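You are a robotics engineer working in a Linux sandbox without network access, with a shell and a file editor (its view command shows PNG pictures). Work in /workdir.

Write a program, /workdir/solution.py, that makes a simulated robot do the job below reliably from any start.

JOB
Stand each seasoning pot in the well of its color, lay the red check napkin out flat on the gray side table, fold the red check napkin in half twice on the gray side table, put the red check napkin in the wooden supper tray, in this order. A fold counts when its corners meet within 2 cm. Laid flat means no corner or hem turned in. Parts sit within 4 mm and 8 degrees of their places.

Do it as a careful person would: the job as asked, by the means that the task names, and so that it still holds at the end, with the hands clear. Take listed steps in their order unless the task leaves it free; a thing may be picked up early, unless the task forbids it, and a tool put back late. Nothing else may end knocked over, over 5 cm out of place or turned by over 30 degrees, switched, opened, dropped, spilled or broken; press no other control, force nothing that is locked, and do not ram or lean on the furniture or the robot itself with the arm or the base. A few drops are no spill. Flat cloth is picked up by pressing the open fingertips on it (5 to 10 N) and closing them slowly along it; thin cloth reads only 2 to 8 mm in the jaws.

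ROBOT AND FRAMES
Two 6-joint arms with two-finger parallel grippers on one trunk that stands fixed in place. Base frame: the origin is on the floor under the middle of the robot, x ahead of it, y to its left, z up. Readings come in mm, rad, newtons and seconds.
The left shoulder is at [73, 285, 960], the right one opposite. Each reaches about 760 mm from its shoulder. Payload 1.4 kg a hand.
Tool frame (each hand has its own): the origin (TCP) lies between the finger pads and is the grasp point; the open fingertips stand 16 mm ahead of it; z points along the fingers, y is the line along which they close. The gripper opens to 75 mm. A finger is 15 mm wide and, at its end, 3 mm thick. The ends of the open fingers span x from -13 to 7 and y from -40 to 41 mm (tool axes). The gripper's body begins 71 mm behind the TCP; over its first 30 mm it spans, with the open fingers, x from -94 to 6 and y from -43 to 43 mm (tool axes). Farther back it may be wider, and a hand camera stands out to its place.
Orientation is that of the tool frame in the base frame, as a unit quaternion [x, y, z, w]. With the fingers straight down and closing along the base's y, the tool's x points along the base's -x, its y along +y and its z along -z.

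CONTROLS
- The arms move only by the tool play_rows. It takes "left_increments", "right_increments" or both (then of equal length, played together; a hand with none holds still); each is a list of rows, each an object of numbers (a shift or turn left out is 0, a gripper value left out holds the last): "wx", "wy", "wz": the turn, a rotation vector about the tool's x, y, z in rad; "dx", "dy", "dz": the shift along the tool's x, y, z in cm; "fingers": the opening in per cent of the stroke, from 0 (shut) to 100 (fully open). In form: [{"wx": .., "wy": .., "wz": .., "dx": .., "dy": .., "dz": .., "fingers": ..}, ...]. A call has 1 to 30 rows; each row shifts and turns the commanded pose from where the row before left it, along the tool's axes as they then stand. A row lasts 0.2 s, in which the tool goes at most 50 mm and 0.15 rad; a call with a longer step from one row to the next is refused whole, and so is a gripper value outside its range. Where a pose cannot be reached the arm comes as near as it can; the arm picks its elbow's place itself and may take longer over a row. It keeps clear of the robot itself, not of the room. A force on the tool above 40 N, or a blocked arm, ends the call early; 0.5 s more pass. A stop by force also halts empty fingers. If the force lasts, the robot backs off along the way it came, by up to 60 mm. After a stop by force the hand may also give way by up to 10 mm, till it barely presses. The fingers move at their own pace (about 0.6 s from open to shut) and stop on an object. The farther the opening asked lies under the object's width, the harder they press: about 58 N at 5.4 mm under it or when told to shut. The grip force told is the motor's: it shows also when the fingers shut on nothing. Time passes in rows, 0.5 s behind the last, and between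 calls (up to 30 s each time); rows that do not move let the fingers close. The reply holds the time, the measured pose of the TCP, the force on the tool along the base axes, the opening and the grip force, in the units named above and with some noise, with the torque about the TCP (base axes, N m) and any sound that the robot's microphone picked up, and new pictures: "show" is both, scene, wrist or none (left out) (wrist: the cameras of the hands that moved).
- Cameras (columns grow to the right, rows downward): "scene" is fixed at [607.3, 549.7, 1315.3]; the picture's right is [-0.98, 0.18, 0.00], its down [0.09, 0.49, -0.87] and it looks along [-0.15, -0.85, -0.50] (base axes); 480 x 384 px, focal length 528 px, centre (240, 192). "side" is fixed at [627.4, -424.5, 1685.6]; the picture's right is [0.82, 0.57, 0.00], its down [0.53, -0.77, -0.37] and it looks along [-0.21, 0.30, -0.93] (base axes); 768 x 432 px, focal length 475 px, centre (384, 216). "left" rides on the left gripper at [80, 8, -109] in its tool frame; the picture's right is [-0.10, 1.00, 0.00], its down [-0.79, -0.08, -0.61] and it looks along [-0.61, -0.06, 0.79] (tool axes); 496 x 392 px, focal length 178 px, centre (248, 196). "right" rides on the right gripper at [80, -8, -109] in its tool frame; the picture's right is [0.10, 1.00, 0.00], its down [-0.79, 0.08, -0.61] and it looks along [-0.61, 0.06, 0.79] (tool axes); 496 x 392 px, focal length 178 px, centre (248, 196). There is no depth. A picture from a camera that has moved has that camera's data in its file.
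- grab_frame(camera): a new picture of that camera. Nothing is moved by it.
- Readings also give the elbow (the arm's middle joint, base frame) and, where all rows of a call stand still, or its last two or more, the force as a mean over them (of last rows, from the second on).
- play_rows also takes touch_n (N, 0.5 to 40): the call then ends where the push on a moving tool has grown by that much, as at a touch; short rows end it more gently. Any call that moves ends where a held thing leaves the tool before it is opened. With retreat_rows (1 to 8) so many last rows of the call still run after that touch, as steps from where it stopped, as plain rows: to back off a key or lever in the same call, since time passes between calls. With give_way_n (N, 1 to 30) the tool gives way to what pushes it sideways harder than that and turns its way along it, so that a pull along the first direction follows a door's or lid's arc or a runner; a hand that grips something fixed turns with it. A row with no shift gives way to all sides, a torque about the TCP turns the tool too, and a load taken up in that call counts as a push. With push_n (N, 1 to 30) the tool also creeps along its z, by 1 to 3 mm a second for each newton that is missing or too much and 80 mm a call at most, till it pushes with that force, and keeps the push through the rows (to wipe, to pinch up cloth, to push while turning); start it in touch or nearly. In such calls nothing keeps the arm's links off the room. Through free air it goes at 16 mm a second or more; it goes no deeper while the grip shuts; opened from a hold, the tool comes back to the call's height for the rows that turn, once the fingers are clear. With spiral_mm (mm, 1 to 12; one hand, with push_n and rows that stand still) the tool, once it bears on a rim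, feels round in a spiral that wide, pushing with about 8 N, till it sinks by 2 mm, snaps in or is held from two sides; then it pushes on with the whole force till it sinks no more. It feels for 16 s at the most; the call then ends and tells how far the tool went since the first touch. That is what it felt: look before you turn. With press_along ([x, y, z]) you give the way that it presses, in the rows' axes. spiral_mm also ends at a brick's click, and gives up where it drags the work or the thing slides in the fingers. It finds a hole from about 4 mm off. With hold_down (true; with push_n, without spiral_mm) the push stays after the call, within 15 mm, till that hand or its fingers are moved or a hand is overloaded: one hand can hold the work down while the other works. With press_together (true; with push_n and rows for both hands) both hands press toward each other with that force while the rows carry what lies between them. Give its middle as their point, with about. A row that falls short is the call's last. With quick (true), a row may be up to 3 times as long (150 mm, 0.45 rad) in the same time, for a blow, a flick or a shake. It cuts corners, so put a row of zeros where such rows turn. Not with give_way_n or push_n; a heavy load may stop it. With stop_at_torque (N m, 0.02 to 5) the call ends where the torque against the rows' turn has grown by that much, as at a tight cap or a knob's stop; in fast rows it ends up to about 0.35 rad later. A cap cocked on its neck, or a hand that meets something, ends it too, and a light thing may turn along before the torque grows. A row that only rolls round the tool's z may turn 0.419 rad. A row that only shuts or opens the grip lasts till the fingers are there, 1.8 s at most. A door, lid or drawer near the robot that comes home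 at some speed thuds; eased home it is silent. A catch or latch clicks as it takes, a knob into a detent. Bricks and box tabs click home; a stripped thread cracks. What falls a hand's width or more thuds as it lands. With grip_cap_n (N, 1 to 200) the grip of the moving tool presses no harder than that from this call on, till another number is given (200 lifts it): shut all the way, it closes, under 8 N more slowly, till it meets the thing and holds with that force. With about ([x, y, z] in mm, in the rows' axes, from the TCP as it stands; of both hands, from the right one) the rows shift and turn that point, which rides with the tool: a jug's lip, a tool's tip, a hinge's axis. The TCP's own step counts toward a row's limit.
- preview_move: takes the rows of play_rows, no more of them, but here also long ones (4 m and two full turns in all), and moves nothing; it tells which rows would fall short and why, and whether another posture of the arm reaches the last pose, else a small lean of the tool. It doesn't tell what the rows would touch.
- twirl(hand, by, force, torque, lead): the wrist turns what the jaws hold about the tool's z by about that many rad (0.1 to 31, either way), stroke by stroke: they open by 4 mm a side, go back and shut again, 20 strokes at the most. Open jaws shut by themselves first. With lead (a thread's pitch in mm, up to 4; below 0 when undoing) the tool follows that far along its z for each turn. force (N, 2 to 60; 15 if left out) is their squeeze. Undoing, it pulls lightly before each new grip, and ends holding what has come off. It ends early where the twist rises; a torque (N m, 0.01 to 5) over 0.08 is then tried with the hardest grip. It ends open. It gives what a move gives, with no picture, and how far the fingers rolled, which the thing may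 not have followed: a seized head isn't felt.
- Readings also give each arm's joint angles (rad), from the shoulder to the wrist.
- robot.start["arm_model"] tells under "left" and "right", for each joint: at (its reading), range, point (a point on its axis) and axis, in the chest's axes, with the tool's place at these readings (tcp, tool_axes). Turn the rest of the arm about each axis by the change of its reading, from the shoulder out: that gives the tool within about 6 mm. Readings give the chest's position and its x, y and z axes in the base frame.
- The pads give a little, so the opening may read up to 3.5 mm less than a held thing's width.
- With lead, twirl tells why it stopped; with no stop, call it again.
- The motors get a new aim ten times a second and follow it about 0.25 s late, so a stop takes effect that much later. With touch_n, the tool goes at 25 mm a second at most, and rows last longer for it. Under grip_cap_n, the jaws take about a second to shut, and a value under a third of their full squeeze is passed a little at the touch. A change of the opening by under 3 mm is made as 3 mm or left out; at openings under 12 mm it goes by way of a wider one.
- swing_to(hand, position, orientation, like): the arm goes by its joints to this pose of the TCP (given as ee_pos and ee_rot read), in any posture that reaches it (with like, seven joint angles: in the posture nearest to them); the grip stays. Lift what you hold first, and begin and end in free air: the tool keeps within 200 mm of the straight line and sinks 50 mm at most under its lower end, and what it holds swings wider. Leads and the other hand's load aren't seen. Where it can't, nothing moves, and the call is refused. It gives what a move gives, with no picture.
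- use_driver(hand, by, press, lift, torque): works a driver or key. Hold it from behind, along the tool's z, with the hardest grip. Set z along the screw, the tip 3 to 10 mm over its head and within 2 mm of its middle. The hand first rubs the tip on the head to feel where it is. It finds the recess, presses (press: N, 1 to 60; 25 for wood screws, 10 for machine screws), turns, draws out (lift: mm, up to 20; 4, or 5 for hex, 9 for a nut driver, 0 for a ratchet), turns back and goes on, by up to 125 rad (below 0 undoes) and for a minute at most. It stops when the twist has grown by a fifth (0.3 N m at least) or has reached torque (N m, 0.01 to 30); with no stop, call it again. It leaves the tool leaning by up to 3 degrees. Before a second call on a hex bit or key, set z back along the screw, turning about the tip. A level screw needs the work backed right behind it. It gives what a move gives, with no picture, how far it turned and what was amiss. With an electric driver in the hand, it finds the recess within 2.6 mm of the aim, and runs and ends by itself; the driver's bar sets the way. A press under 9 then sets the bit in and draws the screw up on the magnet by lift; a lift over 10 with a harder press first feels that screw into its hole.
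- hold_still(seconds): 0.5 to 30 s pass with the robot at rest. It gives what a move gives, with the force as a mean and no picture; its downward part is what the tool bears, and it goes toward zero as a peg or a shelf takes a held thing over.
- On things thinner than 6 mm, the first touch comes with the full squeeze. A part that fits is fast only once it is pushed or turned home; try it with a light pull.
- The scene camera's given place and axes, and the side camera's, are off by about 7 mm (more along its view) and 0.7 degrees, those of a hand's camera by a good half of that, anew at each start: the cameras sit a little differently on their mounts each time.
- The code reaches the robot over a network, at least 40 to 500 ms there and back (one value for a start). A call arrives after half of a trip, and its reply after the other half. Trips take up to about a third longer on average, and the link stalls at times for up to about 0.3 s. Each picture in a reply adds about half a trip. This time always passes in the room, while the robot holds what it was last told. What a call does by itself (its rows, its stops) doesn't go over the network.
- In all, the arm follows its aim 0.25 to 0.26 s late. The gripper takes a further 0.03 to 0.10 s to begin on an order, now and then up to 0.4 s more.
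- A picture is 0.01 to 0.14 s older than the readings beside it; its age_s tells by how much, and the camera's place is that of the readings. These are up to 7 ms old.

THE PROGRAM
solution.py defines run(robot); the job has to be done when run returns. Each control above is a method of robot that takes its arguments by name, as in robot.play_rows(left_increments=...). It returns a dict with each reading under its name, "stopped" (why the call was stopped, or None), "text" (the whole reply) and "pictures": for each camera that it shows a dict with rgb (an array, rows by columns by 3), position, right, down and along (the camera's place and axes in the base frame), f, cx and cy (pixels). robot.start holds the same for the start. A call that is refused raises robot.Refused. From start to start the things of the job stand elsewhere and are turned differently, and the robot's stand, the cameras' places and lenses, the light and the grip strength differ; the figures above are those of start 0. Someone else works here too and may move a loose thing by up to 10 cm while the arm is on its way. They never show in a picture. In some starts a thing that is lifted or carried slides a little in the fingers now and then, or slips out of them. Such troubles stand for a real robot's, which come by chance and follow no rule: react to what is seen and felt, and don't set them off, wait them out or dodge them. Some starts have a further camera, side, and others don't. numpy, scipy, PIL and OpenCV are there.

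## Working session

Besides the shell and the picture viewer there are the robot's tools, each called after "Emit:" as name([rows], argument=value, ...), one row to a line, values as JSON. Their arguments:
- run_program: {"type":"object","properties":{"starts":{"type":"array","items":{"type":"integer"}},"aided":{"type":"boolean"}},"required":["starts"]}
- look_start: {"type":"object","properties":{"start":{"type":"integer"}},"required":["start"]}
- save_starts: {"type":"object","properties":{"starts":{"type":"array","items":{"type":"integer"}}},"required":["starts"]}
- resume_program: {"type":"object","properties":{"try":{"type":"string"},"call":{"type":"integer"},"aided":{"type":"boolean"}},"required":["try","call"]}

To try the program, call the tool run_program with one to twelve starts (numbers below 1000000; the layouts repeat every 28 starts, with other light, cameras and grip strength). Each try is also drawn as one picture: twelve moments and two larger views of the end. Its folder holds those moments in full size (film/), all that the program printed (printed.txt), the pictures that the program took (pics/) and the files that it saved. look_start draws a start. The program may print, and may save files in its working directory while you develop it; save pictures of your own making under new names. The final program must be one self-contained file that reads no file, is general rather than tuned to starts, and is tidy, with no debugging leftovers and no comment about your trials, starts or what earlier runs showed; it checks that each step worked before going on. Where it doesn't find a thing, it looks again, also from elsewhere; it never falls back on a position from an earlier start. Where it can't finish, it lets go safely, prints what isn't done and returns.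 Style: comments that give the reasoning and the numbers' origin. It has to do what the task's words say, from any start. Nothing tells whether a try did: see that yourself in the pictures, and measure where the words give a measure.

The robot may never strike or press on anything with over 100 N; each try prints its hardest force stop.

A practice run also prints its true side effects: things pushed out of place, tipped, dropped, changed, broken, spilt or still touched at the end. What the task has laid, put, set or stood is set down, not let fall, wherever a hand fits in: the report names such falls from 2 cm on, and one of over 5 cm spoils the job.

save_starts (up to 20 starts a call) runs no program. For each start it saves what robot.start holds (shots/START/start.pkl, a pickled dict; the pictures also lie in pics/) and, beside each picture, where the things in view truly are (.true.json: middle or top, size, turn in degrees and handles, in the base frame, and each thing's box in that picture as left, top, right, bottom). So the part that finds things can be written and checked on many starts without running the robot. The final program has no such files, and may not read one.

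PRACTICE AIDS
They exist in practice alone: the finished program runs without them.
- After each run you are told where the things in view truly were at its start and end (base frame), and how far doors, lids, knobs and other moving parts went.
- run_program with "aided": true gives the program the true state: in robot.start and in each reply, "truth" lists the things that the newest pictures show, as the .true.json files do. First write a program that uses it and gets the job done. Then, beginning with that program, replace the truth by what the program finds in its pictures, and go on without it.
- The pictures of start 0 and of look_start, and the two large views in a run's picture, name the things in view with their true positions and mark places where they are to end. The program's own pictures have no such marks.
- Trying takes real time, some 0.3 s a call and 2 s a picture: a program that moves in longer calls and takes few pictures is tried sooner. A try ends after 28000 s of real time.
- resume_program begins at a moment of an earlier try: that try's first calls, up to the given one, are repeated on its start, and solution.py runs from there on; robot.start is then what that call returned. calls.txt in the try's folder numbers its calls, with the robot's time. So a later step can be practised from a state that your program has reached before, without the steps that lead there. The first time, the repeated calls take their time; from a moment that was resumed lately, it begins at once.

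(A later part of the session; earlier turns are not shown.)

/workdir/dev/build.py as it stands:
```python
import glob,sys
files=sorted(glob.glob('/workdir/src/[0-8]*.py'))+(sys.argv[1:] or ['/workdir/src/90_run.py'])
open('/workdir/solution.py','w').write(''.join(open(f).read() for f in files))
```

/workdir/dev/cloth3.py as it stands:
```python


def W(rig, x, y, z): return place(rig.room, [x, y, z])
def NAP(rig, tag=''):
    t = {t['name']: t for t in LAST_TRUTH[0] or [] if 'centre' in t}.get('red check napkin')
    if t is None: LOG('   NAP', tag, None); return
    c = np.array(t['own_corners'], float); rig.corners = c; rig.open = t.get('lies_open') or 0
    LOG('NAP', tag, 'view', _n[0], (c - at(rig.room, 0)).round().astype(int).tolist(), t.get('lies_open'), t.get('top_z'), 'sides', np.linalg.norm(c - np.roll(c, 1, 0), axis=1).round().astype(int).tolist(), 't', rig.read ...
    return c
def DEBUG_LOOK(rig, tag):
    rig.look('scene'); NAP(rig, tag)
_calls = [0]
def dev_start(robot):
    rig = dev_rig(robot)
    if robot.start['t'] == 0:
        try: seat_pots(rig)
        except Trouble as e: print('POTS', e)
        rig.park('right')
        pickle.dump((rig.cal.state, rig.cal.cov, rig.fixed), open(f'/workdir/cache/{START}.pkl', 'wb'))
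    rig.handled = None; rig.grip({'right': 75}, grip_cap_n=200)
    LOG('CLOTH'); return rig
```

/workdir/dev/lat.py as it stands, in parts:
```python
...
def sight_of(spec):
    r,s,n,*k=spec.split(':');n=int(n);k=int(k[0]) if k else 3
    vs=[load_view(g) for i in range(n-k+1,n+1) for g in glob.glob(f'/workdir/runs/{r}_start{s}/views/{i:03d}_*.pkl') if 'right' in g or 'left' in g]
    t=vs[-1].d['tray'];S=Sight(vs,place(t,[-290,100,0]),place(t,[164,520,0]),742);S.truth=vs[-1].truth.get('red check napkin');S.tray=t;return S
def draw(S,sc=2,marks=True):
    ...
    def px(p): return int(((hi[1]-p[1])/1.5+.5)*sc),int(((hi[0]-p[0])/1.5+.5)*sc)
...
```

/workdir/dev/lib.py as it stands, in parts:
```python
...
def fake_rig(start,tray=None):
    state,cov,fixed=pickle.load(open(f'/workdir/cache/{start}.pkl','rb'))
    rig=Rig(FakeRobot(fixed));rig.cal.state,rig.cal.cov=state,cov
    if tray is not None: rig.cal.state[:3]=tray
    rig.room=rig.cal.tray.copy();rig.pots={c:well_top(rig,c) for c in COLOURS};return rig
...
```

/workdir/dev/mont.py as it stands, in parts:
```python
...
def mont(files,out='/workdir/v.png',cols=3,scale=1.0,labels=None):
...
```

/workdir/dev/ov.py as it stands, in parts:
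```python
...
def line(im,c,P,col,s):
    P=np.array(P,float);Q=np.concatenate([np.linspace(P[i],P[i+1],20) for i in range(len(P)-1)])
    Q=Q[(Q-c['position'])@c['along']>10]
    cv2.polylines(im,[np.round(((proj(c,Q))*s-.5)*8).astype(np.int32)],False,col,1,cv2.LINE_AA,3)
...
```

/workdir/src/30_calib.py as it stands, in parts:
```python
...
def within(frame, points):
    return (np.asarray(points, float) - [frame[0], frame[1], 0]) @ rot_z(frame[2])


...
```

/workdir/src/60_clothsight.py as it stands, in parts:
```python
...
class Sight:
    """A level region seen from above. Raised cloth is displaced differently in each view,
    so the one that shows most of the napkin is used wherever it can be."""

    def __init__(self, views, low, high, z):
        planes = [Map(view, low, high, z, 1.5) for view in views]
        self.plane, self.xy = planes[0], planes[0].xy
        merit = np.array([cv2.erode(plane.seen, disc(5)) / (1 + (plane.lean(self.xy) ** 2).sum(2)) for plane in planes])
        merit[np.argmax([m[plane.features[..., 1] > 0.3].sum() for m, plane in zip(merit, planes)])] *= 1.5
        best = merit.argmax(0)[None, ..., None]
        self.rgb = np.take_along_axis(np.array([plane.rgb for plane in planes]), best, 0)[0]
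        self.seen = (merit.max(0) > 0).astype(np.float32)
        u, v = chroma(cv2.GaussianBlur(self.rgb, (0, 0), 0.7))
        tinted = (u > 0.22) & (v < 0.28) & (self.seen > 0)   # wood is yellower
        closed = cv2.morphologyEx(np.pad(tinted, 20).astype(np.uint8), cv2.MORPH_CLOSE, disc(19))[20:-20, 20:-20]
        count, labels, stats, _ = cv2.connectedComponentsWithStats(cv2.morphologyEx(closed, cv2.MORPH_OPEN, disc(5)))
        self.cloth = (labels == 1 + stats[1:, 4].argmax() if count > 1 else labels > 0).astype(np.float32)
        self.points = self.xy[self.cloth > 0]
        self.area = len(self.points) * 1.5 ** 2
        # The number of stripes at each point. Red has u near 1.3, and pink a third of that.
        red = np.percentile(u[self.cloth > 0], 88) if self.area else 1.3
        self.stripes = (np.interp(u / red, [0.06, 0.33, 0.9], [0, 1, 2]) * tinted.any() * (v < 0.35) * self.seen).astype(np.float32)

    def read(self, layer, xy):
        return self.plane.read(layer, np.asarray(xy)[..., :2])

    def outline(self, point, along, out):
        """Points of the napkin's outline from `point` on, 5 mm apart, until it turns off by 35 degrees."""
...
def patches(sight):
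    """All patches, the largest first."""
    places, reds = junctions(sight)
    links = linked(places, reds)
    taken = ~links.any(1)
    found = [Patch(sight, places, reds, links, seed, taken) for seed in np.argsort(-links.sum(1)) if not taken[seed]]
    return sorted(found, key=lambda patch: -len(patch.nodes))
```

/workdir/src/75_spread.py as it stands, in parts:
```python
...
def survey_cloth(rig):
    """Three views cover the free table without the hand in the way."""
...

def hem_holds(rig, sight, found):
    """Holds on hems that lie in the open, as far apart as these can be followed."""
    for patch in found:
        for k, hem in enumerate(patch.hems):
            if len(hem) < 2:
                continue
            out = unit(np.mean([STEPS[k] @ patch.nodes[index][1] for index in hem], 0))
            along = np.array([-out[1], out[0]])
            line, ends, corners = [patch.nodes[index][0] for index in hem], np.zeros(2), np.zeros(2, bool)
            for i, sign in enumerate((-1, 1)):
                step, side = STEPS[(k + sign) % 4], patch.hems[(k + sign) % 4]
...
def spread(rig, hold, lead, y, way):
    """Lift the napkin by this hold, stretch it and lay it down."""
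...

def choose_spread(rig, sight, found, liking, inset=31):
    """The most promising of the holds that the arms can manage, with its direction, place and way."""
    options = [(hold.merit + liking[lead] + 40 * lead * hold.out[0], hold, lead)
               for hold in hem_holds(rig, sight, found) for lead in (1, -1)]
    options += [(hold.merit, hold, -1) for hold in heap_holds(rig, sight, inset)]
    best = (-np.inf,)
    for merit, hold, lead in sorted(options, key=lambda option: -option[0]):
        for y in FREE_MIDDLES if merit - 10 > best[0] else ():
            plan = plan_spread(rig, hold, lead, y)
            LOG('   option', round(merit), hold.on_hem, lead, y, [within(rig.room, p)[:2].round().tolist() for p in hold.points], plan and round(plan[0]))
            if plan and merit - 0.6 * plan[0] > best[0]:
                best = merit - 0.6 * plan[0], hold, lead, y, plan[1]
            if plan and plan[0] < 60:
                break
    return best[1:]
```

```bash
cd /workdir; python3 - <<'E'
import re
s=open('src/60_clothsight.py').read()
s=s.replace('''    """A level region seen from above. Raised cloth is displaced differently in each view,
    so the one that shows most of the napkin is used wherever it can be."""
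''','''    """A level region seen from above, each point in the view that looks down on it most steeply."""
''')
s=s.replace('''        merit[np.argmax([m[plane.features[..., 1] > 0.3].sum() for m, plane in zip(merit, planes)])] *= 1.5
''','')
s=s.replace('''* self.seen).astype(np.float32)

    def read''','''* self.seen).astype(np.float32)
        self.patches = patches(self)
        # Raised cloth is displaced differently in each view, which breaks the checks where two of them meet.
        self.parts = [Sight([view], low, high, z) for view in views if len(views) > 1]

    def read''')
open('src/60_clothsight.py','w').write(s)
s=open('src/75_spread.py').read()
s=s.replace('def hem_holds(rig, sight, found):','def hem_holds(rig, sight):').replace('for patch in found:','for patch in sight.patches:')
s=s.replace('def choose_spread(rig, sight, found, liking, inset=31):','def choose_spread(rig, sight, liking, inset=31):')
s=s.replace('for hold in hem_holds(rig, sight, found) for lead in (1, -1)]','for part in [sight] + sight.parts for hold in hem_holds(rig, part) for lead in (1, -1)]')
open('src/75_spread.py','w').write(s)
E
cat > dev/t27.py <<'E'
from lat import *
import time,lib
def LOG(*a): print(*a)
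#lib.LOG=LOG
ims=[]
for a in sys.argv[1:]:
    S=sight_of(a);rig=fake_rig(int(a.split(':')[1]),tray=S.tray);t=time.time()
    b=choose_spread(rig,S,{1:40,-1:0});print(a,round(time.time()-t,1),'s',b and (b[0].on_hem,round(b[0].merit),b[1:3]),[[len(p.nodes) for p in P.patches[:2]] for P in [S]+S.parts])
    im=draw(S,1.4)
    for P in [S]+S.parts:
        for H in hem_holds(rig,P): cv2.line(im,S.px(H.points[0]),S.px(H.points[1]),(0,200,0),1)
    if b: cv2.line(im,S.px(b[0].points[0]),S.px(b[0].points[1]),(0,0,0),2)
    ims.append(im)
mont(ims,cols=4,labels=sys.argv[1:])
E
cd dev; for s in 25 26 6 24 14 8 22 1 7 12; do echo $s $(grep -o "NAP op[0-9] view [0-9]*" ../runs/040_start$s/log.txt | awk '{print $2":"$4}'); done; python3 t27.py 040:25:41 040:26:41 040:1:41 040:22:41 040:7:50 040:7:53 040:25:46 040:22:46
```

```text
25 op0:36 op1:41 op2:46
26 op0:36 op1:41 op2:46
6
24
14 op0:36
8 op0:36 op1:39 op2:42 op3:47 op4:52
22 op0:36 op1:41 op2:46
1 op0:36 op1:41
7 op0:45 op1:50 op2:53
12
040:25:41 0.5 s (True, 187, (1, 313)) [[47, 43], [52, 36], [50, 21], [8]]
040:26:41 0.4 s (True, 196, (1, 313)) [[25, 21], [28, 15], [25, 21], [11]]
040:1:41 0.6 s (True, 172, (1, 313)) [[29, 13], [31, 9], [17, 13], []]
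040:22:41 0.5 s (True, 232, (1, 313)) [[74, 6], [66, 8], [64, 6], [13]]
040:7:50 0.6 s (True, 189, (-1, 313)) [[55, 4], [63], [55, 4], []]
040:7:53 0.4 s (True, 214, (1, 313)) [[59, 34], [38, 29], [56, 20], [9]]
040:25:46 0.8 s (True, 246, (-1, 313)) [[63, 18], [59, 17], [63, 18], [69, 12]]
040:22:46 0.5 s (True, 188, (1, 313)) [[144, 14], [119, 6], [158, 4], [126, 12]]
```

View /workdir/v.png

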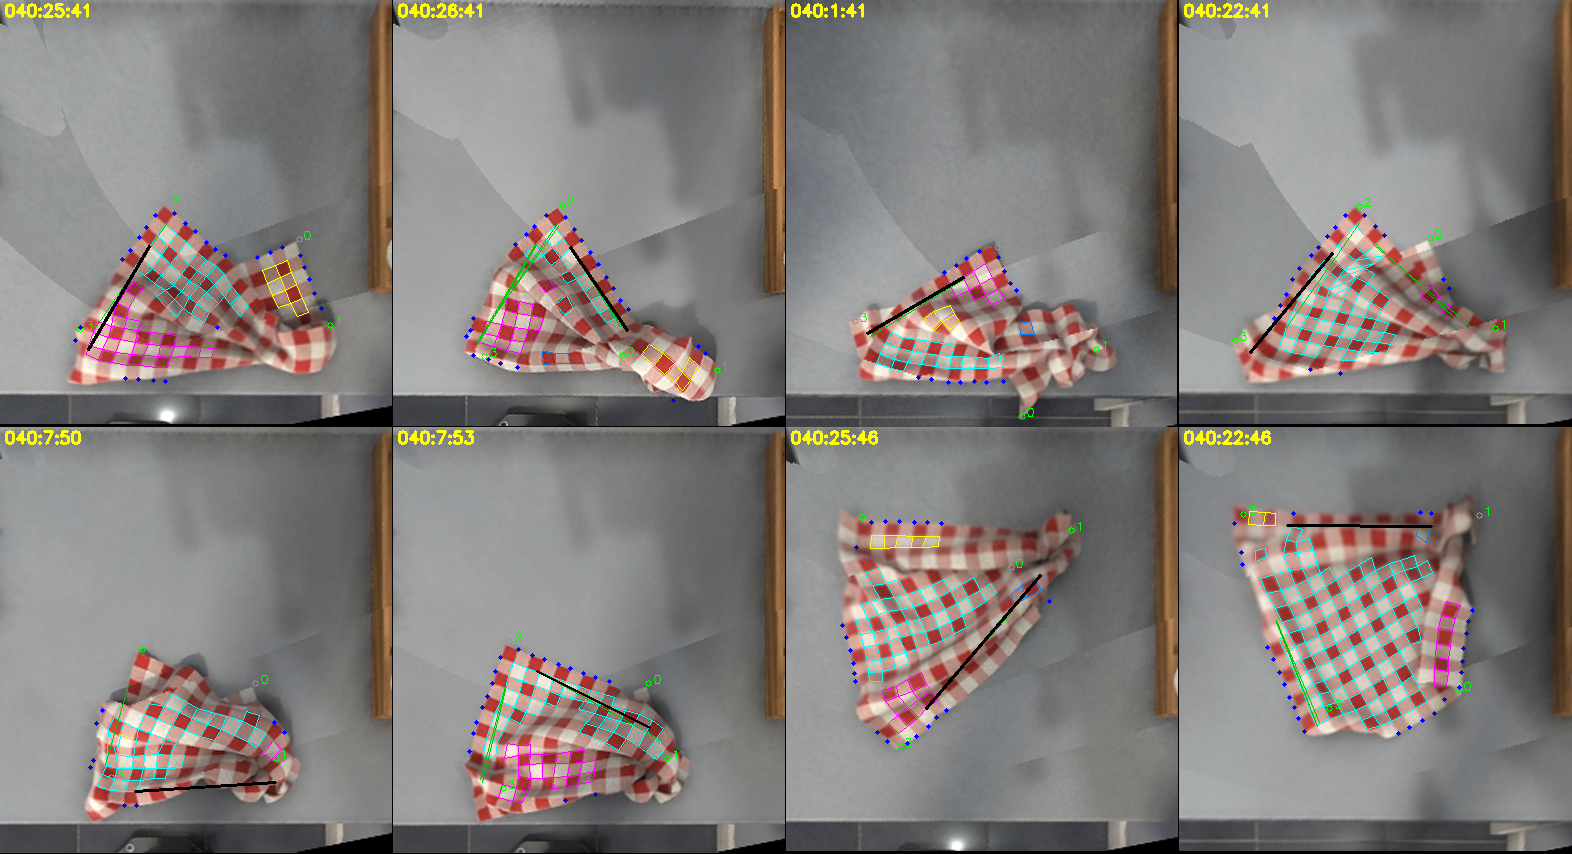

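```bash
cd /workdir; cat > dev/e20.py <<'E'
def run(robot):
    rig = dev_start(robot); hist = []; last = None; opens = [0]; misses = 0
    for op in range(8):
        sight = survey_cloth(rig); found = sight.patches; NAP(rig, f'op{op}'); hist.append(rig.open); opens.append(rig.open)
        LOG('   patches', [len(p.nodes) for p in found], found and [len(h) for h in found[0].hems])
        if (rig.open > 0.92 and last == 1) or op == 7: break
        liking = {1: 40, -1: 0} if last != 1 or opens[-1] > opens[-2] + 0.1 else {1: -60, -1: 0}
        choice = choose_spread(rig, sight, liking, 31 + 12 * misses)
        if not choice: hist.append('noplan'); break
        last = choice[1]; hist.append(('hem' if choice[0].on_hem else 'heap') + '%+d' % last)
        LOG('OP', hist[-1], choice[2], [within(rig.room, p)[:2].round().tolist() for p in choice[0].points])
        try:
            if spread(rig, *choice): misses = 0
            else: misses += 1; hist.append('miss')
        except Trouble as e: LOG('TROUBLE', e); hist.append(str(e)); break
    print(*hist)
E
python3 dev/build.py dev/devtools.py dev/cloth3.py dev/e20.py; python3 -c "import solution" 2>&1 | tail -1; rm -f log.txt
```

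```text
AttributeError: 'NoneType' object has no attribute 'group'
```

Emit:
run_program(starts=[25,26,6,24,14,8,22,1,7,12], aided=true)

```text
start 25: the program ran to its end; ended at 501 s after 324 calls; force stops 0; side effects: none; picture: runs/041_start25/film.png
truly, at the start (base frame, mm): white seasoning pot middle [426.0, -249.0, 768.0], turned 69.0 degrees; black seasoning pot middle [496.0, -282.0, 768.0], turned 70.0 degrees; red seasoning pot middle [380.0, -528.0, 768.0], turned 55.0 degrees; green seasoning pot middle [381.0, -435.0, 768.0], turned 83.0 degrees; red check napkin middle [549.0, -175.0, 759.0], its own corners [[499.0, -199.0, 746.0], [566.0, -252.0, 741.0], [621.0, -195.0, 741.0], [548.0, -50.0, 741.0]], 23% lying open; gray side table top [535.0, -35.0, 740.0], turned -90.0 degrees; wooden supper tray top [607.0, -480.0, 745.0], turned -90.0 degrees; piston ring middle [470.0, 70.0, 744.0], turned -90.0 degrees; hand wheel middle [397.0, 185.0, 747.0], turned -90.0 degrees; piston middle [475.0, 155.0, 757.0], turned -90.0 degrees; roll of ground lamb middle [560.0, 67.0, 777.0], turned -90.0 degrees; small ceramic coaster middle [560.0, 67.0, 743.0], turned 0.0 degrees; stuffer barrel middle [560.0, 149.0, 782.0], turned -90.0 degrees; stuffing nozzle middle [400.0, 282.0, 750.0], turned 0.0 degrees; wooden supper tray middle [580.0, -480.0, 752.0], turned -90.0 degrees; stuffer base middle [523.0, 285.0, 820.0], turned -90.0 degrees
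truly, at the end (base frame, mm): white seasoning pot middle [469.0, -398.0, 774.0], turned 114.0 degrees; black seasoning pot middle [469.0, -452.0, 774.0], turned 115.0 degrees; red seasoning pot middle [468.0, -507.0, 774.0], turned 55.0 degrees; green seasoning pot middle [470.0, -561.0, 774.0], turned 98.0 degrees; red check napkin middle [601.0, -170.0, 757.0], its own corners [[546.0, -164.0, 756.0], [573.0, -171.0, 764.0], [546.0, -180.0, 742.0], [534.0, -240.0, 751.0]], 20% lying open; gray side table top [535.0, -35.0, 740.0], turned -90.0 degrees; wooden supper tray top [607.0, -480.0, 745.0], turned -90.0 degrees; spindle middle [405.0, 390.0, 784.0], turned 0.0 degrees; stuffing nozzle middle [400.0, 282.0, 750.0], turned 0.0 degrees; spindle holder middle [405.0, 390.0, 755.0], turned -90.0 degrees; brass nut middle [383.0, 457.0, 747.0], turned 0.0 degrees; hand wheel middle [397.0, 185.0, 747.0], turned -90.0 degrees; stuffer base middle [523.0, 285.0, 820.0], turned -90.0 degrees; piston middle [475.0, 155.0, 757.0], turned -90.0 degrees; crossbar middle [493.0, 460.0, 746.0], turned -90.0 degrees; piston ring middle [470.0, 70.0, 744.0], turned -90.0 degrees
0.23 heap-1 0.54 hem+1 0.65 hem+1 0.56 hem-1 0.44 hem+1 0.2 noplan

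start 26: the program ran to its end; ended at 633 s after 398 calls; force stops 0; side effects: none; picture: runs/041_start26/film.png
truly, at the start (base frame, mm): white seasoning pot middle [411.0, -325.0, 768.0], turned -154.0 degrees; black seasoning pot middle [349.0, -401.0, 768.0], turned 99.0 degrees; red seasoning pot middle [347.0, -525.0, 768.0], turned -21.0 degrees; green seasoning pot middle [333.0, -311.0, 768.0], turned 12.0 degrees; red check napkin middle [545.0, -208.0, 762.0], its own corners [[503.0, -203.0, 741.0], [511.0, -285.0, 741.0], [595.0, -263.0, 742.0], [589.0, -87.0, 741.0]], 23% lying open; gray side table top [485.0, -35.0, 740.0], turned -90.0 degrees; wooden supper tray top [557.0, -480.0, 745.0], turned -90.0 degrees; piston ring middle [420.0, 70.0, 744.0], turned -90.0 degrees; roll of ground lamb middle [510.0, 67.0, 777.0], turned -90.0 degrees; hand wheel middle [347.0, 185.0, 747.0], turned -90.0 degrees; piston middle [425.0, 155.0, 757.0], turned -90.0 degrees; small ceramic coaster middle [510.0, 67.0, 743.0], turned 0.0 degrees; wooden supper tray middle [530.0, -480.0, 752.0], turned -90.0 degrees; stuffer barrel middle [510.0, 149.0, 782.0], turned -90.0 degrees; stuffing nozzle middle [350.0, 282.0, 750.0], turned 0.0 degrees; stuffer base middle [473.0, 285.0, 820.0], turned -90.0 degrees
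truly, at the end (base frame, mm): white seasoning pot middle [420.0, -398.0, 774.0], turned -155.0 degrees; black seasoning pot middle [420.0, -454.0, 774.0], turned 10.0 degrees; red seasoning pot middle [418.0, -506.0, 774.0], turned -21.0 degrees; green seasoning pot middle [419.0, -560.0, 774.0], turned 26.0 degrees; red check napkin middle [406.0, -182.0, 746.0], its own corners [[523.0, -28.0, 741.0], [328.0, -121.0, 746.0], [291.0, -319.0, 741.0], [526.0, -247.0, 741.0]], 71% lying open; gray side table top [485.0, -35.0, 740.0], turned -90.0 degrees; wooden supper tray top [557.0, -480.0, 745.0], turned -90.0 degrees; spindle middle [355.0, 390.0, 784.0], turned 0.0 degrees; stuffing nozzle middle [350.0, 282.0, 750.0], turned 0.0 degrees; spindle holder middle [355.0, 390.0, 755.0], turned -90.0 degrees; brass nut middle [333.0, 457.0, 747.0], turned 0.0 degrees; hand wheel middle [347.0, 185.0, 747.0], turned -90.0 degrees; post sleeve middle [390.0, 470.0, 752.0], turned -90.0 degrees; brass nut middle [333.0, 515.0, 747.0], turned 0.0 degrees; stuffer base middle [473.0, 285.0, 820.0], turned -90.0 degrees; piston middle [425.0, 155.0, 757.0], turned -90.0 degrees
0.23 heap-1 0.29 hem+1 0.71 hem-1 0.76 hem+1 0.65 hem-1 0.57 hem+1 0.42 hem-1 0.71

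start 6: the program ran to its end; ended at 443 s after 317 calls; force stops 0; side effects: check napkin is still touched; picture: runs/041_start6/film.png
truly, at the start (base frame, mm): white seasoning pot middle [245.0, -316.0, 768.0], turned -4.0 degrees; black seasoning pot middle [294.0, -382.0, 768.0], turned 66.0 degrees; red seasoning pot middle [256.0, -237.0, 768.0], turned -7.0 degrees; green seasoning pot middle [297.0, -172.0, 768.0], turned -3.0 degrees; red check napkin middle [423.0, 13.0, 761.0], its own corners [[377.0, 27.0, 741.0], [411.0, -65.0, 741.0], [456.0, -42.0, 742.0], [459.0, 134.0, 741.0]], 21% lying open; gray side table top [435.0, 115.0, 740.0], turned -90.0 degrees; wooden supper tray top [507.0, -330.0, 745.0], turned -90.0 degrees; wooden supper tray middle [480.0, -330.0, 752.0], turned -90.0 degrees; piston ring middle [370.0, 220.0, 744.0], turned -90.0 degrees; roll of ground lamb middle [460.0, 217.0, 777.0], turned -90.0 degrees; small ceramic coaster middle [460.0, 217.0, 743.0], turned 0.0 degrees; piston middle [375.0, 305.0, 757.0], turned -90.0 degrees; stuffer barrel middle [460.0, 299.0, 782.0], turned -90.0 degrees; hand wheel middle [297.0, 335.0, 747.0], turned -90.0 degrees
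truly, at the end (base frame, mm): white seasoning pot middle [245.0, -316.0, 768.0], turned -4.0 degrees; black seasoning pot middle [294.0, -382.0, 768.0], turned 66.0 degrees; red seasoning pot middle [370.0, -356.0, 774.0], turned 53.0 degrees; green seasoning pot middle [369.0, -410.0, 774.0], turned 12.0 degrees; red check napkin middle [384.0, -23.0, 742.0], its own corners [[261.0, 131.0, 746.0], [530.0, 107.0, 753.0], [514.0, -181.0, 741.0], [227.0, -134.0, 744.0]], 91% lying open; gray side table top [435.0, 115.0, 740.0], turned -90.0 degrees; wooden supper tray top [507.0, -330.0, 745.0], turned -90.0 degrees; piston ring middle [370.0, 220.0, 744.0], turned -90.0 degrees; roll of ground lamb middle [460.0, 217.0, 777.0], turned -90.0 degrees; small ceramic coaster middle [460.0, 217.0, 743.0], turned 0.0 degrees; piston middle [375.0, 305.0, 757.0], turned -90.0 degrees; hand wheel middle [297.0, 335.0, 747.0], turned -90.0 degrees; stuffer barrel middle [460.0, 299.0, 782.0], turned -90.0 degrees; wooden supper tray middle [480.0, -330.0, 752.0], turned -90.0 degrees
POTS not seated: the black, white pot
0.21 heap-1 0.52 hem+1 0.56 hem-1 the right hand has no way to [ 247. -135.  794.]

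start 24: the program ran to its end; ended at 796 s after 479 calls; force stops 0; side effects: none; picture: runs/041_start24/film.png
truly, at the start (base frame, mm): white seasoning pot middle [388.0, -359.0, 768.0], turned -174.0 degrees; black seasoning pot middle [417.0, -159.0, 768.0], turned 23.0 degrees; red seasoning pot middle [397.0, -442.0, 768.0], turned -106.0 degrees; green seasoning pot middle [351.0, -240.0, 768.0], turned 18.0 degrees; red check napkin middle [528.0, 26.0, 759.0], its own corners [[471.0, 19.0, 745.0], [530.0, -49.0, 741.0], [580.0, -23.0, 745.0], [505.0, 168.0, 742.0]], 23% lying open; gray side table top [535.0, 115.0, 740.0], turned -90.0 degrees; wooden supper tray top [607.0, -330.0, 745.0], turned -90.0 degrees; piston ring middle [470.0, 220.0, 744.0], turned -90.0 degrees; wooden supper tray middle [580.0, -330.0, 752.0], turned -90.0 degrees; hand wheel middle [397.0, 335.0, 747.0], turned -90.0 degrees; roll of ground lamb middle [560.0, 217.0, 777.0], turned -90.0 degrees; piston middle [475.0, 305.0, 757.0], turned -90.0 degrees; small ceramic coaster middle [560.0, 217.0, 743.0], turned 0.0 degrees; stuffer barrel middle [560.0, 299.0, 782.0], turned -90.0 degrees
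truly, at the end (base frame, mm): white seasoning pot middle [470.0, -249.0, 774.0], turned 172.0 degrees; black seasoning pot middle [469.0, -304.0, 774.0], turned 23.0 degrees; red seasoning pot middle [470.0, -357.0, 774.0], turned -29.0 degrees; green seasoning pot middle [470.0, -411.0, 774.0], turned 18.0 degrees; red check napkin middle [447.0, -13.0, 745.0], its own corners [[595.0, -141.0, 741.0], [337.0, -129.0, 756.0], [316.0, 91.0, 747.0], [549.0, 104.0, 741.0]], 71% lying open; gray side table top [535.0, 115.0, 740.0], turned -90.0 degrees; wooden supper tray top [607.0, -330.0, 745.0], turned -90.0 degrees; hand wheel middle [397.0, 335.0, 747.0], turned -90.0 degrees; stuffing nozzle middle [400.0, 432.0, 750.0], turned 0.0 degrees; piston middle [475.0, 305.0, 757.0], turned -90.0 degrees; spindle middle [405.0, 540.0, 784.0], turned 0.0 degrees; piston ring middle [470.0, 220.0, 744.0], turned -90.0 degrees; spindle holder middle [405.0, 540.0, 755.0], turned -90.0 degrees; stuffer barrel middle [560.0, 299.0, 782.0], turned -90.0 degrees; stuffer base middle [523.0, 435.0, 820.0], turned -90.0 degrees; brass nut middle [383.0, 607.0, 747.0], turned 0.0 degrees
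POTS not seated: the red pot
0.23 heap-1 0.3 heap-1 0.32 heap-1 0.43 hem+1 0.76 hem-1 0.85 hem+1 0.65 hem-1 0.71

start 14: the program ran to its end; ended at 652 s after 379 calls; force stops 0; side effects: none; picture: runs/041_start14/film.png
truly, at the start (base frame, mm): white seasoning pot middle [334.0, -475.0, 768.0], turned -69.0 degrees; black seasoning pot middle [338.0, -347.0, 768.0], turned -173.0 degrees; red seasoning pot middle [334.0, -549.0, 768.0], turned 158.0 degrees; green seasoning pot middle [379.0, -143.0, 768.0], turned 14.0 degrees; red check napkin middle [581.0, -80.0, 759.0], its own corners [[501.0, -68.0, 741.0], [528.0, -169.0, 741.0], [662.0, -115.0, 741.0], [571.0, 34.0, 765.0]], 28% lying open; gray side table top [485.0, 15.0, 740.0], turned -90.0 degrees; wooden supper tray top [557.0, -430.0, 745.0], turned -90.0 degrees; piston ring middle [420.0, 120.0, 744.0], turned -90.0 degrees; roll of ground lamb middle [510.0, 117.0, 777.0], turned -90.0 degrees; hand wheel middle [347.0, 235.0, 747.0], turned -90.0 degrees; piston middle [425.0, 205.0, 757.0], turned -90.0 degrees; wooden supper tray middle [530.0, -430.0, 752.0], turned -90.0 degrees; small ceramic coaster middle [510.0, 117.0, 743.0], turned 0.0 degrees; stuffer barrel middle [510.0, 199.0, 782.0], turned -90.0 degrees; stuffing nozzle middle [350.0, 332.0, 750.0], turned 0.0 degrees; stuffer base middle [473.0, 335.0, 820.0], turned -90.0 degrees
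truly, at the end (base frame, mm): white seasoning pot middle [419.0, -349.0, 774.0], turned -10.0 degrees; black seasoning pot middle [419.0, -403.0, 774.0], turned -173.0 degrees; red seasoning pot middle [418.0, -457.0, 774.0], turned -127.0 degrees; green seasoning pot middle [420.0, -511.0, 774.0], turned 14.0 degrees; red check napkin middle [449.0, -121.0, 745.0], its own corners [[314.0, 22.0, 749.0], [378.0, -200.0, 741.0], [602.0, -254.0, 741.0], [538.0, -2.0, 759.0]], 82% lying open; gray side table top [485.0, 15.0, 740.0], turned -90.0 degrees; wooden supper tray top [557.0, -430.0, 745.0], turned -90.0 degrees; stuffing nozzle middle [350.0, 332.0, 750.0], turned 0.0 degrees; spindle middle [355.0, 440.0, 784.0], turned 0.0 degrees; hand wheel middle [347.0, 235.0, 747.0], turned -90.0 degrees; spindle holder middle [355.0, 440.0, 755.0], turned -90.0 degrees; piston middle [425.0, 205.0, 757.0], turned -90.0 degrees; stuffer base middle [473.0, 335.0, 820.0], turned -90.0 degrees; piston ring middle [420.0, 120.0, 744.0], turned -90.0 degrees; stuffer barrel middle [510.0, 199.0, 782.0], turned -90.0 degrees; crossbar middle [443.0, 510.0, 746.0], turned -90.0 degrees
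0.28 heap-1 0.43 hem+1 0.72 hem+1 0.63 hem-1 0.74 hem+1 0.68 hem-1 0.72 hem+1 0.82

start 8: the program ran to its end; ended at 168 s after 140 calls; force stops 0; side effects: none; picture: runs/041_start8/film.png
truly, at the start (base frame, mm): white seasoning pot middle [368.0, -444.0, 768.0], turned 72.0 degrees; black seasoning pot middle [411.0, -136.0, 768.0], turned 63.0 degrees; red seasoning pot middle [388.0, -383.0, 768.0], turned -131.0 degrees; green seasoning pot middle [390.0, -257.0, 768.0], turned 27.0 degrees; red check napkin middle [611.0, -31.0, 765.0], its own corners [[561.0, -13.0, 741.0], [585.0, -108.0, 741.0], [646.0, -93.0, 741.0], [623.0, 86.0, 741.0]], 20% lying open; gray side table top [535.0, 65.0, 740.0], turned -90.0 degrees; wooden supper tray top [607.0, -380.0, 745.0], turned -90.0 degrees; piston ring middle [470.0, 170.0, 744.0], turned -90.0 degrees; wooden supper tray middle [580.0, -380.0, 752.0], turned -90.0 degrees; hand wheel middle [397.0, 285.0, 747.0], turned -90.0 degrees; roll of ground lamb middle [560.0, 167.0, 777.0], turned -90.0 degrees; piston middle [475.0, 255.0, 757.0], turned -90.0 degrees; small ceramic coaster middle [560.0, 167.0, 743.0], turned 0.0 degrees; stuffer barrel middle [560.0, 249.0, 782.0], turned -90.0 degrees; stuffing nozzle middle [400.0, 382.0, 750.0], turned 0.0 degrees
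truly, at the end (base frame, mm): white seasoning pot middle [468.0, -299.0, 774.0], turned 117.0 degrees; black seasoning pot middle [470.0, -353.0, 774.0], turned 62.0 degrees; red seasoning pot middle [468.0, -406.0, 774.0], turned -71.0 degrees; green seasoning pot middle [468.0, -460.0, 774.0], turned 26.0 degrees; red check napkin middle [610.0, -31.0, 764.0], its own corners [[561.0, -13.0, 740.0], [585.0, -108.0, 741.0], [646.0, -94.0, 741.0], [628.0, 92.0, 741.0]], 21% lying open; gray side table top [535.0, 65.0, 740.0], turned -90.0 degrees; wooden supper tray top [607.0, -380.0, 745.0], turned -90.0 degrees; small ceramic coaster middle [560.0, 167.0, 743.0], turned 0.0 degrees; roll of ground lamb middle [560.0, 167.0, 777.0], turned -90.0 degrees; stuffer barrel middle [560.0, 249.0, 782.0], turned -90.0 degrees; piston ring middle [470.0, 170.0, 744.0], turned -90.0 degrees; piston middle [475.0, 255.0, 757.0], turned -90.0 degrees; leaflet middle [679.0, 385.0, 887.0], turned -90.0 degrees; stuffer base middle [523.0, 385.0, 820.0], turned -90.0 degrees; hand wheel middle [397.0, 285.0, 747.0], turned -90.0 degrees; stuffing nozzle middle [400.0, 382.0, 750.0], turned 0.0 degrees
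0.2 heap-1 the left hand has no way to [661.  79. 759.]

start 22: the program ran to its end; ended at 627 s after 401 calls; force stops 0; side effects: none; picture: runs/041_start22/film.png
truly, at the start (base frame, mm): white seasoning pot middle [310.0, -396.0, 768.0], turned -88.0 degrees; black seasoning pot middle [435.0, -218.0, 768.0], turned 5.0 degrees; red seasoning pot middle [319.0, -493.0, 768.0], turned -64.0 degrees; green seasoning pot middle [348.0, -304.0, 768.0], turned -79.0 degrees; red check napkin middle [509.0, -88.0, 759.0], its own corners [[459.0, -92.0, 741.0], [493.0, -165.0, 741.0], [566.0, -139.0, 741.0], [538.0, 53.0, 741.0]], 24% lying open; gray side table top [485.0, 65.0, 740.0], turned -90.0 degrees; wooden supper tray top [557.0, -380.0, 745.0], turned -90.0 degrees; wooden supper tray middle [530.0, -380.0, 752.0], turned -90.0 degrees; piston ring middle [420.0, 170.0, 744.0], turned -90.0 degrees; roll of ground lamb middle [510.0, 167.0, 777.0], turned -90.0 degrees; hand wheel middle [347.0, 285.0, 747.0], turned -90.0 degrees; piston middle [425.0, 255.0, 757.0], turned -90.0 degrees; small ceramic coaster middle [510.0, 167.0, 743.0], turned 0.0 degrees; stuffer barrel middle [510.0, 249.0, 782.0], turned -90.0 degrees; stuffing nozzle middle [350.0, 382.0, 750.0], turned 0.0 degrees
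truly, at the end (base frame, mm): white seasoning pot middle [420.0, -298.0, 774.0], turned -43.0 degrees; black seasoning pot middle [419.0, -352.0, 774.0], turned 5.0 degrees; red seasoning pot middle [418.0, -408.0, 774.0], turned -34.0 degrees; green seasoning pot middle [419.0, -462.0, 774.0], turned -79.0 degrees; red check napkin middle [400.0, -64.0, 743.0], its own corners [[315.0, 91.0, 746.0], [304.0, -175.0, 741.0], [519.0, -226.0, 741.0], [550.0, 62.0, 747.0]], 83% lying open; gray side table top [485.0, 65.0, 740.0], turned -90.0 degrees; wooden supper tray top [557.0, -380.0, 745.0], turned -90.0 degrees; hand wheel middle [347.0, 285.0, 747.0], turned -90.0 degrees; stuffing nozzle middle [350.0, 382.0, 750.0], turned 0.0 degrees; spindle holder middle [355.0, 490.0, 755.0], turned -90.0 degrees; piston middle [425.0, 255.0, 757.0], turned -90.0 degrees; piston ring middle [420.0, 170.0, 744.0], turned -90.0 degrees; stuffer base middle [473.0, 385.0, 820.0], turned -90.0 degrees; stuffer barrel middle [510.0, 249.0, 782.0], turned -90.0 degrees; wooden supper tray middle [530.0, -380.0, 752.0], turned -90.0 degrees; roll of ground lamb middle [510.0, 167.0, 777.0], turned -90.0 degrees
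0.24 heap-1 0.41 hem+1 0.75 hem-1 0.88 hem+1 0.77 hem-1 0.77 hem+1 0.83 hem-1 0.83

start 1: the program ran to its end; ended at 658 s after 396 calls; force stops 0; side effects: none; picture: runs/041_start1/film.png
truly, at the start (base frame, mm): white seasoning pot middle [321.0, -299.0, 768.0], turned 87.0 degrees; black seasoning pot middle [359.0, -157.0, 768.0], turned 9.0 degrees; red seasoning pot middle [346.0, -380.0, 768.0], turned -90.0 degrees; green seasoning pot middle [331.0, -216.0, 768.0], turned -114.0 degrees; red check napkin middle [485.0, -67.0, 758.0], its own corners [[423.0, -73.0, 745.0], [472.0, -153.0, 741.0], [546.0, -97.0, 741.0], [483.0, 70.0, 741.0]], 24% lying open; gray side table top [485.0, 115.0, 740.0], turned -90.0 degrees; wooden supper tray top [557.0, -330.0, 745.0], turned -90.0 degrees; wooden supper tray middle [530.0, -330.0, 752.0], turned -90.0 degrees; piston ring middle [420.0, 220.0, 744.0], turned -90.0 degrees; roll of ground lamb middle [510.0, 217.0, 777.0], turned -90.0 degrees; small ceramic coaster middle [510.0, 217.0, 743.0], turned 0.0 degrees; piston middle [425.0, 305.0, 757.0], turned -90.0 degrees; hand wheel middle [347.0, 335.0, 747.0], turned -90.0 degrees; stuffer barrel middle [510.0, 299.0, 782.0], turned -90.0 degrees
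truly, at the end (base frame, mm): white seasoning pot middle [420.0, -248.0, 774.0], turned 87.0 degrees; black seasoning pot middle [420.0, -302.0, 774.0], turned 100.0 degrees; red seasoning pot middle [419.0, -357.0, 774.0], turned -90.0 degrees; green seasoning pot middle [420.0, -411.0, 774.0], turned -25.0 degrees; red check napkin middle [456.0, -22.0, 745.0], its own corners [[601.0, -155.0, 743.0], [360.0, -138.0, 754.0], [340.0, 122.0, 741.0], [568.0, 92.0, 741.0]], 74% lying open; gray side table top [485.0, 115.0, 740.0], turned -90.0 degrees; wooden supper tray top [557.0, -330.0, 745.0], turned -90.0 degrees; hand wheel middle [347.0, 335.0, 747.0], turned -90.0 degrees; piston middle [425.0, 305.0, 757.0], turned -90.0 degrees; piston ring middle [420.0, 220.0, 744.0], turned -90.0 degrees; stuffer barrel middle [510.0, 299.0, 782.0], turned -90.0 degrees; stuffer base middle [473.0, 435.0, 820.0], turned -90.0 degrees; roll of ground lamb middle [510.0, 217.0, 777.0], turned -90.0 degrees; wooden supper tray middle [530.0, -330.0, 752.0], turned -90.0 degrees; small ceramic coaster middle [510.0, 217.0, 743.0], turned 0.0 degrees; leaflet middle [629.0, 435.0, 887.0], turned -90.0 degrees
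0.24 heap-1 0.42 hem+1 0.62 hem+1 0.8 hem-1 0.92 hem+1 0.81 hem-1 0.88 hem+1 0.74

start 7: the program ran to its end; ended at 695 s after 404 calls; force stops 0; side effects: none; picture: runs/041_start7/film.png
truly, at the start (base frame, mm): white seasoning pot middle [454.0, -269.0, 768.0], turned -70.0 degrees; black seasoning pot middle [349.0, -370.0, 768.0], turned -85.0 degrees; red seasoning pot middle [324.0, -436.0, 768.0], turned -49.0 degrees; green seasoning pot middle [292.0, -379.0, 768.0], turned 1.0 degrees; red check napkin middle [510.0, -151.0, 763.0], its own corners [[446.0, -130.0, 741.0], [469.0, -227.0, 741.0], [569.0, -169.0, 741.0], [537.0, -32.0, 741.0]], 22% lying open; gray side table top [485.0, 15.0, 740.0], turned -90.0 degrees; wooden supper tray top [557.0, -430.0, 745.0], turned -90.0 degrees; piston ring middle [420.0, 120.0, 744.0], turned -90.0 degrees; roll of ground lamb middle [510.0, 117.0, 777.0], turned -90.0 degrees; wooden supper tray middle [530.0, -430.0, 752.0], turned -90.0 degrees; hand wheel middle [347.0, 235.0, 747.0], turned -90.0 degrees; piston middle [425.0, 205.0, 757.0], turned -90.0 degrees; small ceramic coaster middle [510.0, 117.0, 743.0], turned 0.0 degrees; stuffer barrel middle [510.0, 199.0, 782.0], turned -90.0 degrees; stuffing nozzle middle [350.0, 332.0, 750.0], turned 0.0 degrees; stuffer base middle [473.0, 335.0, 820.0], turned -90.0 degrees
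truly, at the end (base frame, mm): white seasoning pot middle [420.0, -348.0, 774.0], turned -70.0 degrees; black seasoning pot middle [419.0, -402.0, 774.0], turned -10.0 degrees; red seasoning pot middle [419.0, -457.0, 774.0], turned 10.0 degrees; green seasoning pot middle [420.0, -511.0, 774.0], turned 15.0 degrees; red check napkin middle [379.0, -82.0, 746.0], its own corners [[286.0, -245.0, 755.0], [545.0, -145.0, 741.0], [418.0, 69.0, 741.0], [306.0, -46.0, 757.0]], 69% lying open; gray side table top [485.0, 15.0, 740.0], turned -90.0 degrees; wooden supper tray top [557.0, -430.0, 745.0], turned -90.0 degrees; stuffing nozzle middle [350.0, 332.0, 750.0], turned 0.0 degrees; spindle middle [355.0, 440.0, 784.0], turned 0.0 degrees; hand wheel middle [347.0, 235.0, 747.0], turned -90.0 degrees; spindle holder middle [355.0, 440.0, 755.0], turned -90.0 degrees; piston middle [425.0, 205.0, 757.0], turned -90.0 degrees; stuffer base middle [473.0, 335.0, 820.0], turned -90.0 degrees; piston ring middle [420.0, 120.0, 744.0], turned -90.0 degrees; stuffer barrel middle [510.0, 199.0, 782.0], turned -90.0 degrees; crossbar middle [443.0, 510.0, 746.0], turned -90.0 degrees
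0.22 heap-1 0.34 hem+1 0.74 hem+1 0.7 heap-1 0.48 hem+1 0.83 hem+1 0.83 hem-1 0.69

start 12: the program ran to its end; ended at 692 s after 402 calls; force stops 0; side effects: none; picture: runs/041_start12/film.png
truly, at the start (base frame, mm): white seasoning pot middle [349.0, -391.0, 768.0], turned -94.0 degrees; black seasoning pot middle [328.0, -209.0, 768.0], turned -130.0 degrees; red seasoning pot middle [304.0, -453.0, 768.0], turned -83.0 degrees; green seasoning pot middle [472.0, -209.0, 768.0], turned 67.0 degrees; red check napkin middle [472.0, -63.0, 762.0], its own corners [[417.0, -82.0, 745.0], [471.0, -143.0, 741.0], [514.0, -113.0, 741.0], [456.0, 76.0, 753.0]], 21% lying open; gray side table top [485.0, 65.0, 740.0], turned -90.0 degrees; wooden supper tray top [557.0, -380.0, 745.0], turned -90.0 degrees; piston ring middle [420.0, 170.0, 744.0], turned -90.0 degrees; roll of ground lamb middle [510.0, 167.0, 777.0], turned -90.0 degrees; wooden supper tray middle [530.0, -380.0, 752.0], turned -90.0 degrees; small ceramic coaster middle [510.0, 167.0, 743.0], turned 0.0 degrees; piston middle [425.0, 255.0, 757.0], turned -90.0 degrees; hand wheel middle [347.0, 285.0, 747.0], turned -90.0 degrees; stuffer barrel middle [510.0, 249.0, 782.0], turned -90.0 degrees; stuffing nozzle middle [350.0, 382.0, 750.0], turned 0.0 degrees
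truly, at the end (base frame, mm): white seasoning pot middle [420.0, -299.0, 774.0], turned -79.0 degrees; black seasoning pot middle [419.0, -351.0, 774.0], turned -131.0 degrees; red seasoning pot middle [419.0, -406.0, 774.0], turned 7.0 degrees; green seasoning pot middle [419.0, -460.0, 774.0], turned 62.0 degrees; red check napkin middle [508.0, -68.0, 750.0], its own corners [[539.0, 9.0, 742.0], [544.0, -12.0, 745.0], [587.0, -102.0, 744.0], [425.0, -159.0, 741.0]], 37% lying open; gray side table top [485.0, 65.0, 740.0], turned -90.0 degrees; wooden supper tray top [557.0, -380.0, 745.0], turned -90.0 degrees; hand wheel middle [347.0, 285.0, 747.0], turned -90.0 degrees; stuffing nozzle middle [350.0, 382.0, 750.0], turned 0.0 degrees; spindle middle [355.0, 490.0, 784.0], turned 0.0 degrees; spindle holder middle [355.0, 490.0, 755.0], turned -90.0 degrees; piston middle [425.0, 255.0, 757.0], turned -90.0 degrees; piston ring middle [420.0, 170.0, 744.0], turned -90.0 degrees; stuffer base middle [473.0, 385.0, 820.0], turned -90.0 degrees; brass nut middle [333.0, 557.0, 747.0], turned 0.0 degrees; stuffer barrel middle [510.0, 249.0, 782.0], turned -90.0 degrees
0.21 heap-1 miss 0.21 heap-1 miss 0.21 heap-1 miss 0.21 heap-1 miss 0.21 heap-1 miss 0.21 heap-1 0.38 hem+1 0.37
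```

```bash
cd /workdir/dev; python3 states.py 041 26,24,14,22,1 0.5 'op[1-7]'
```

```text
(no output)
```

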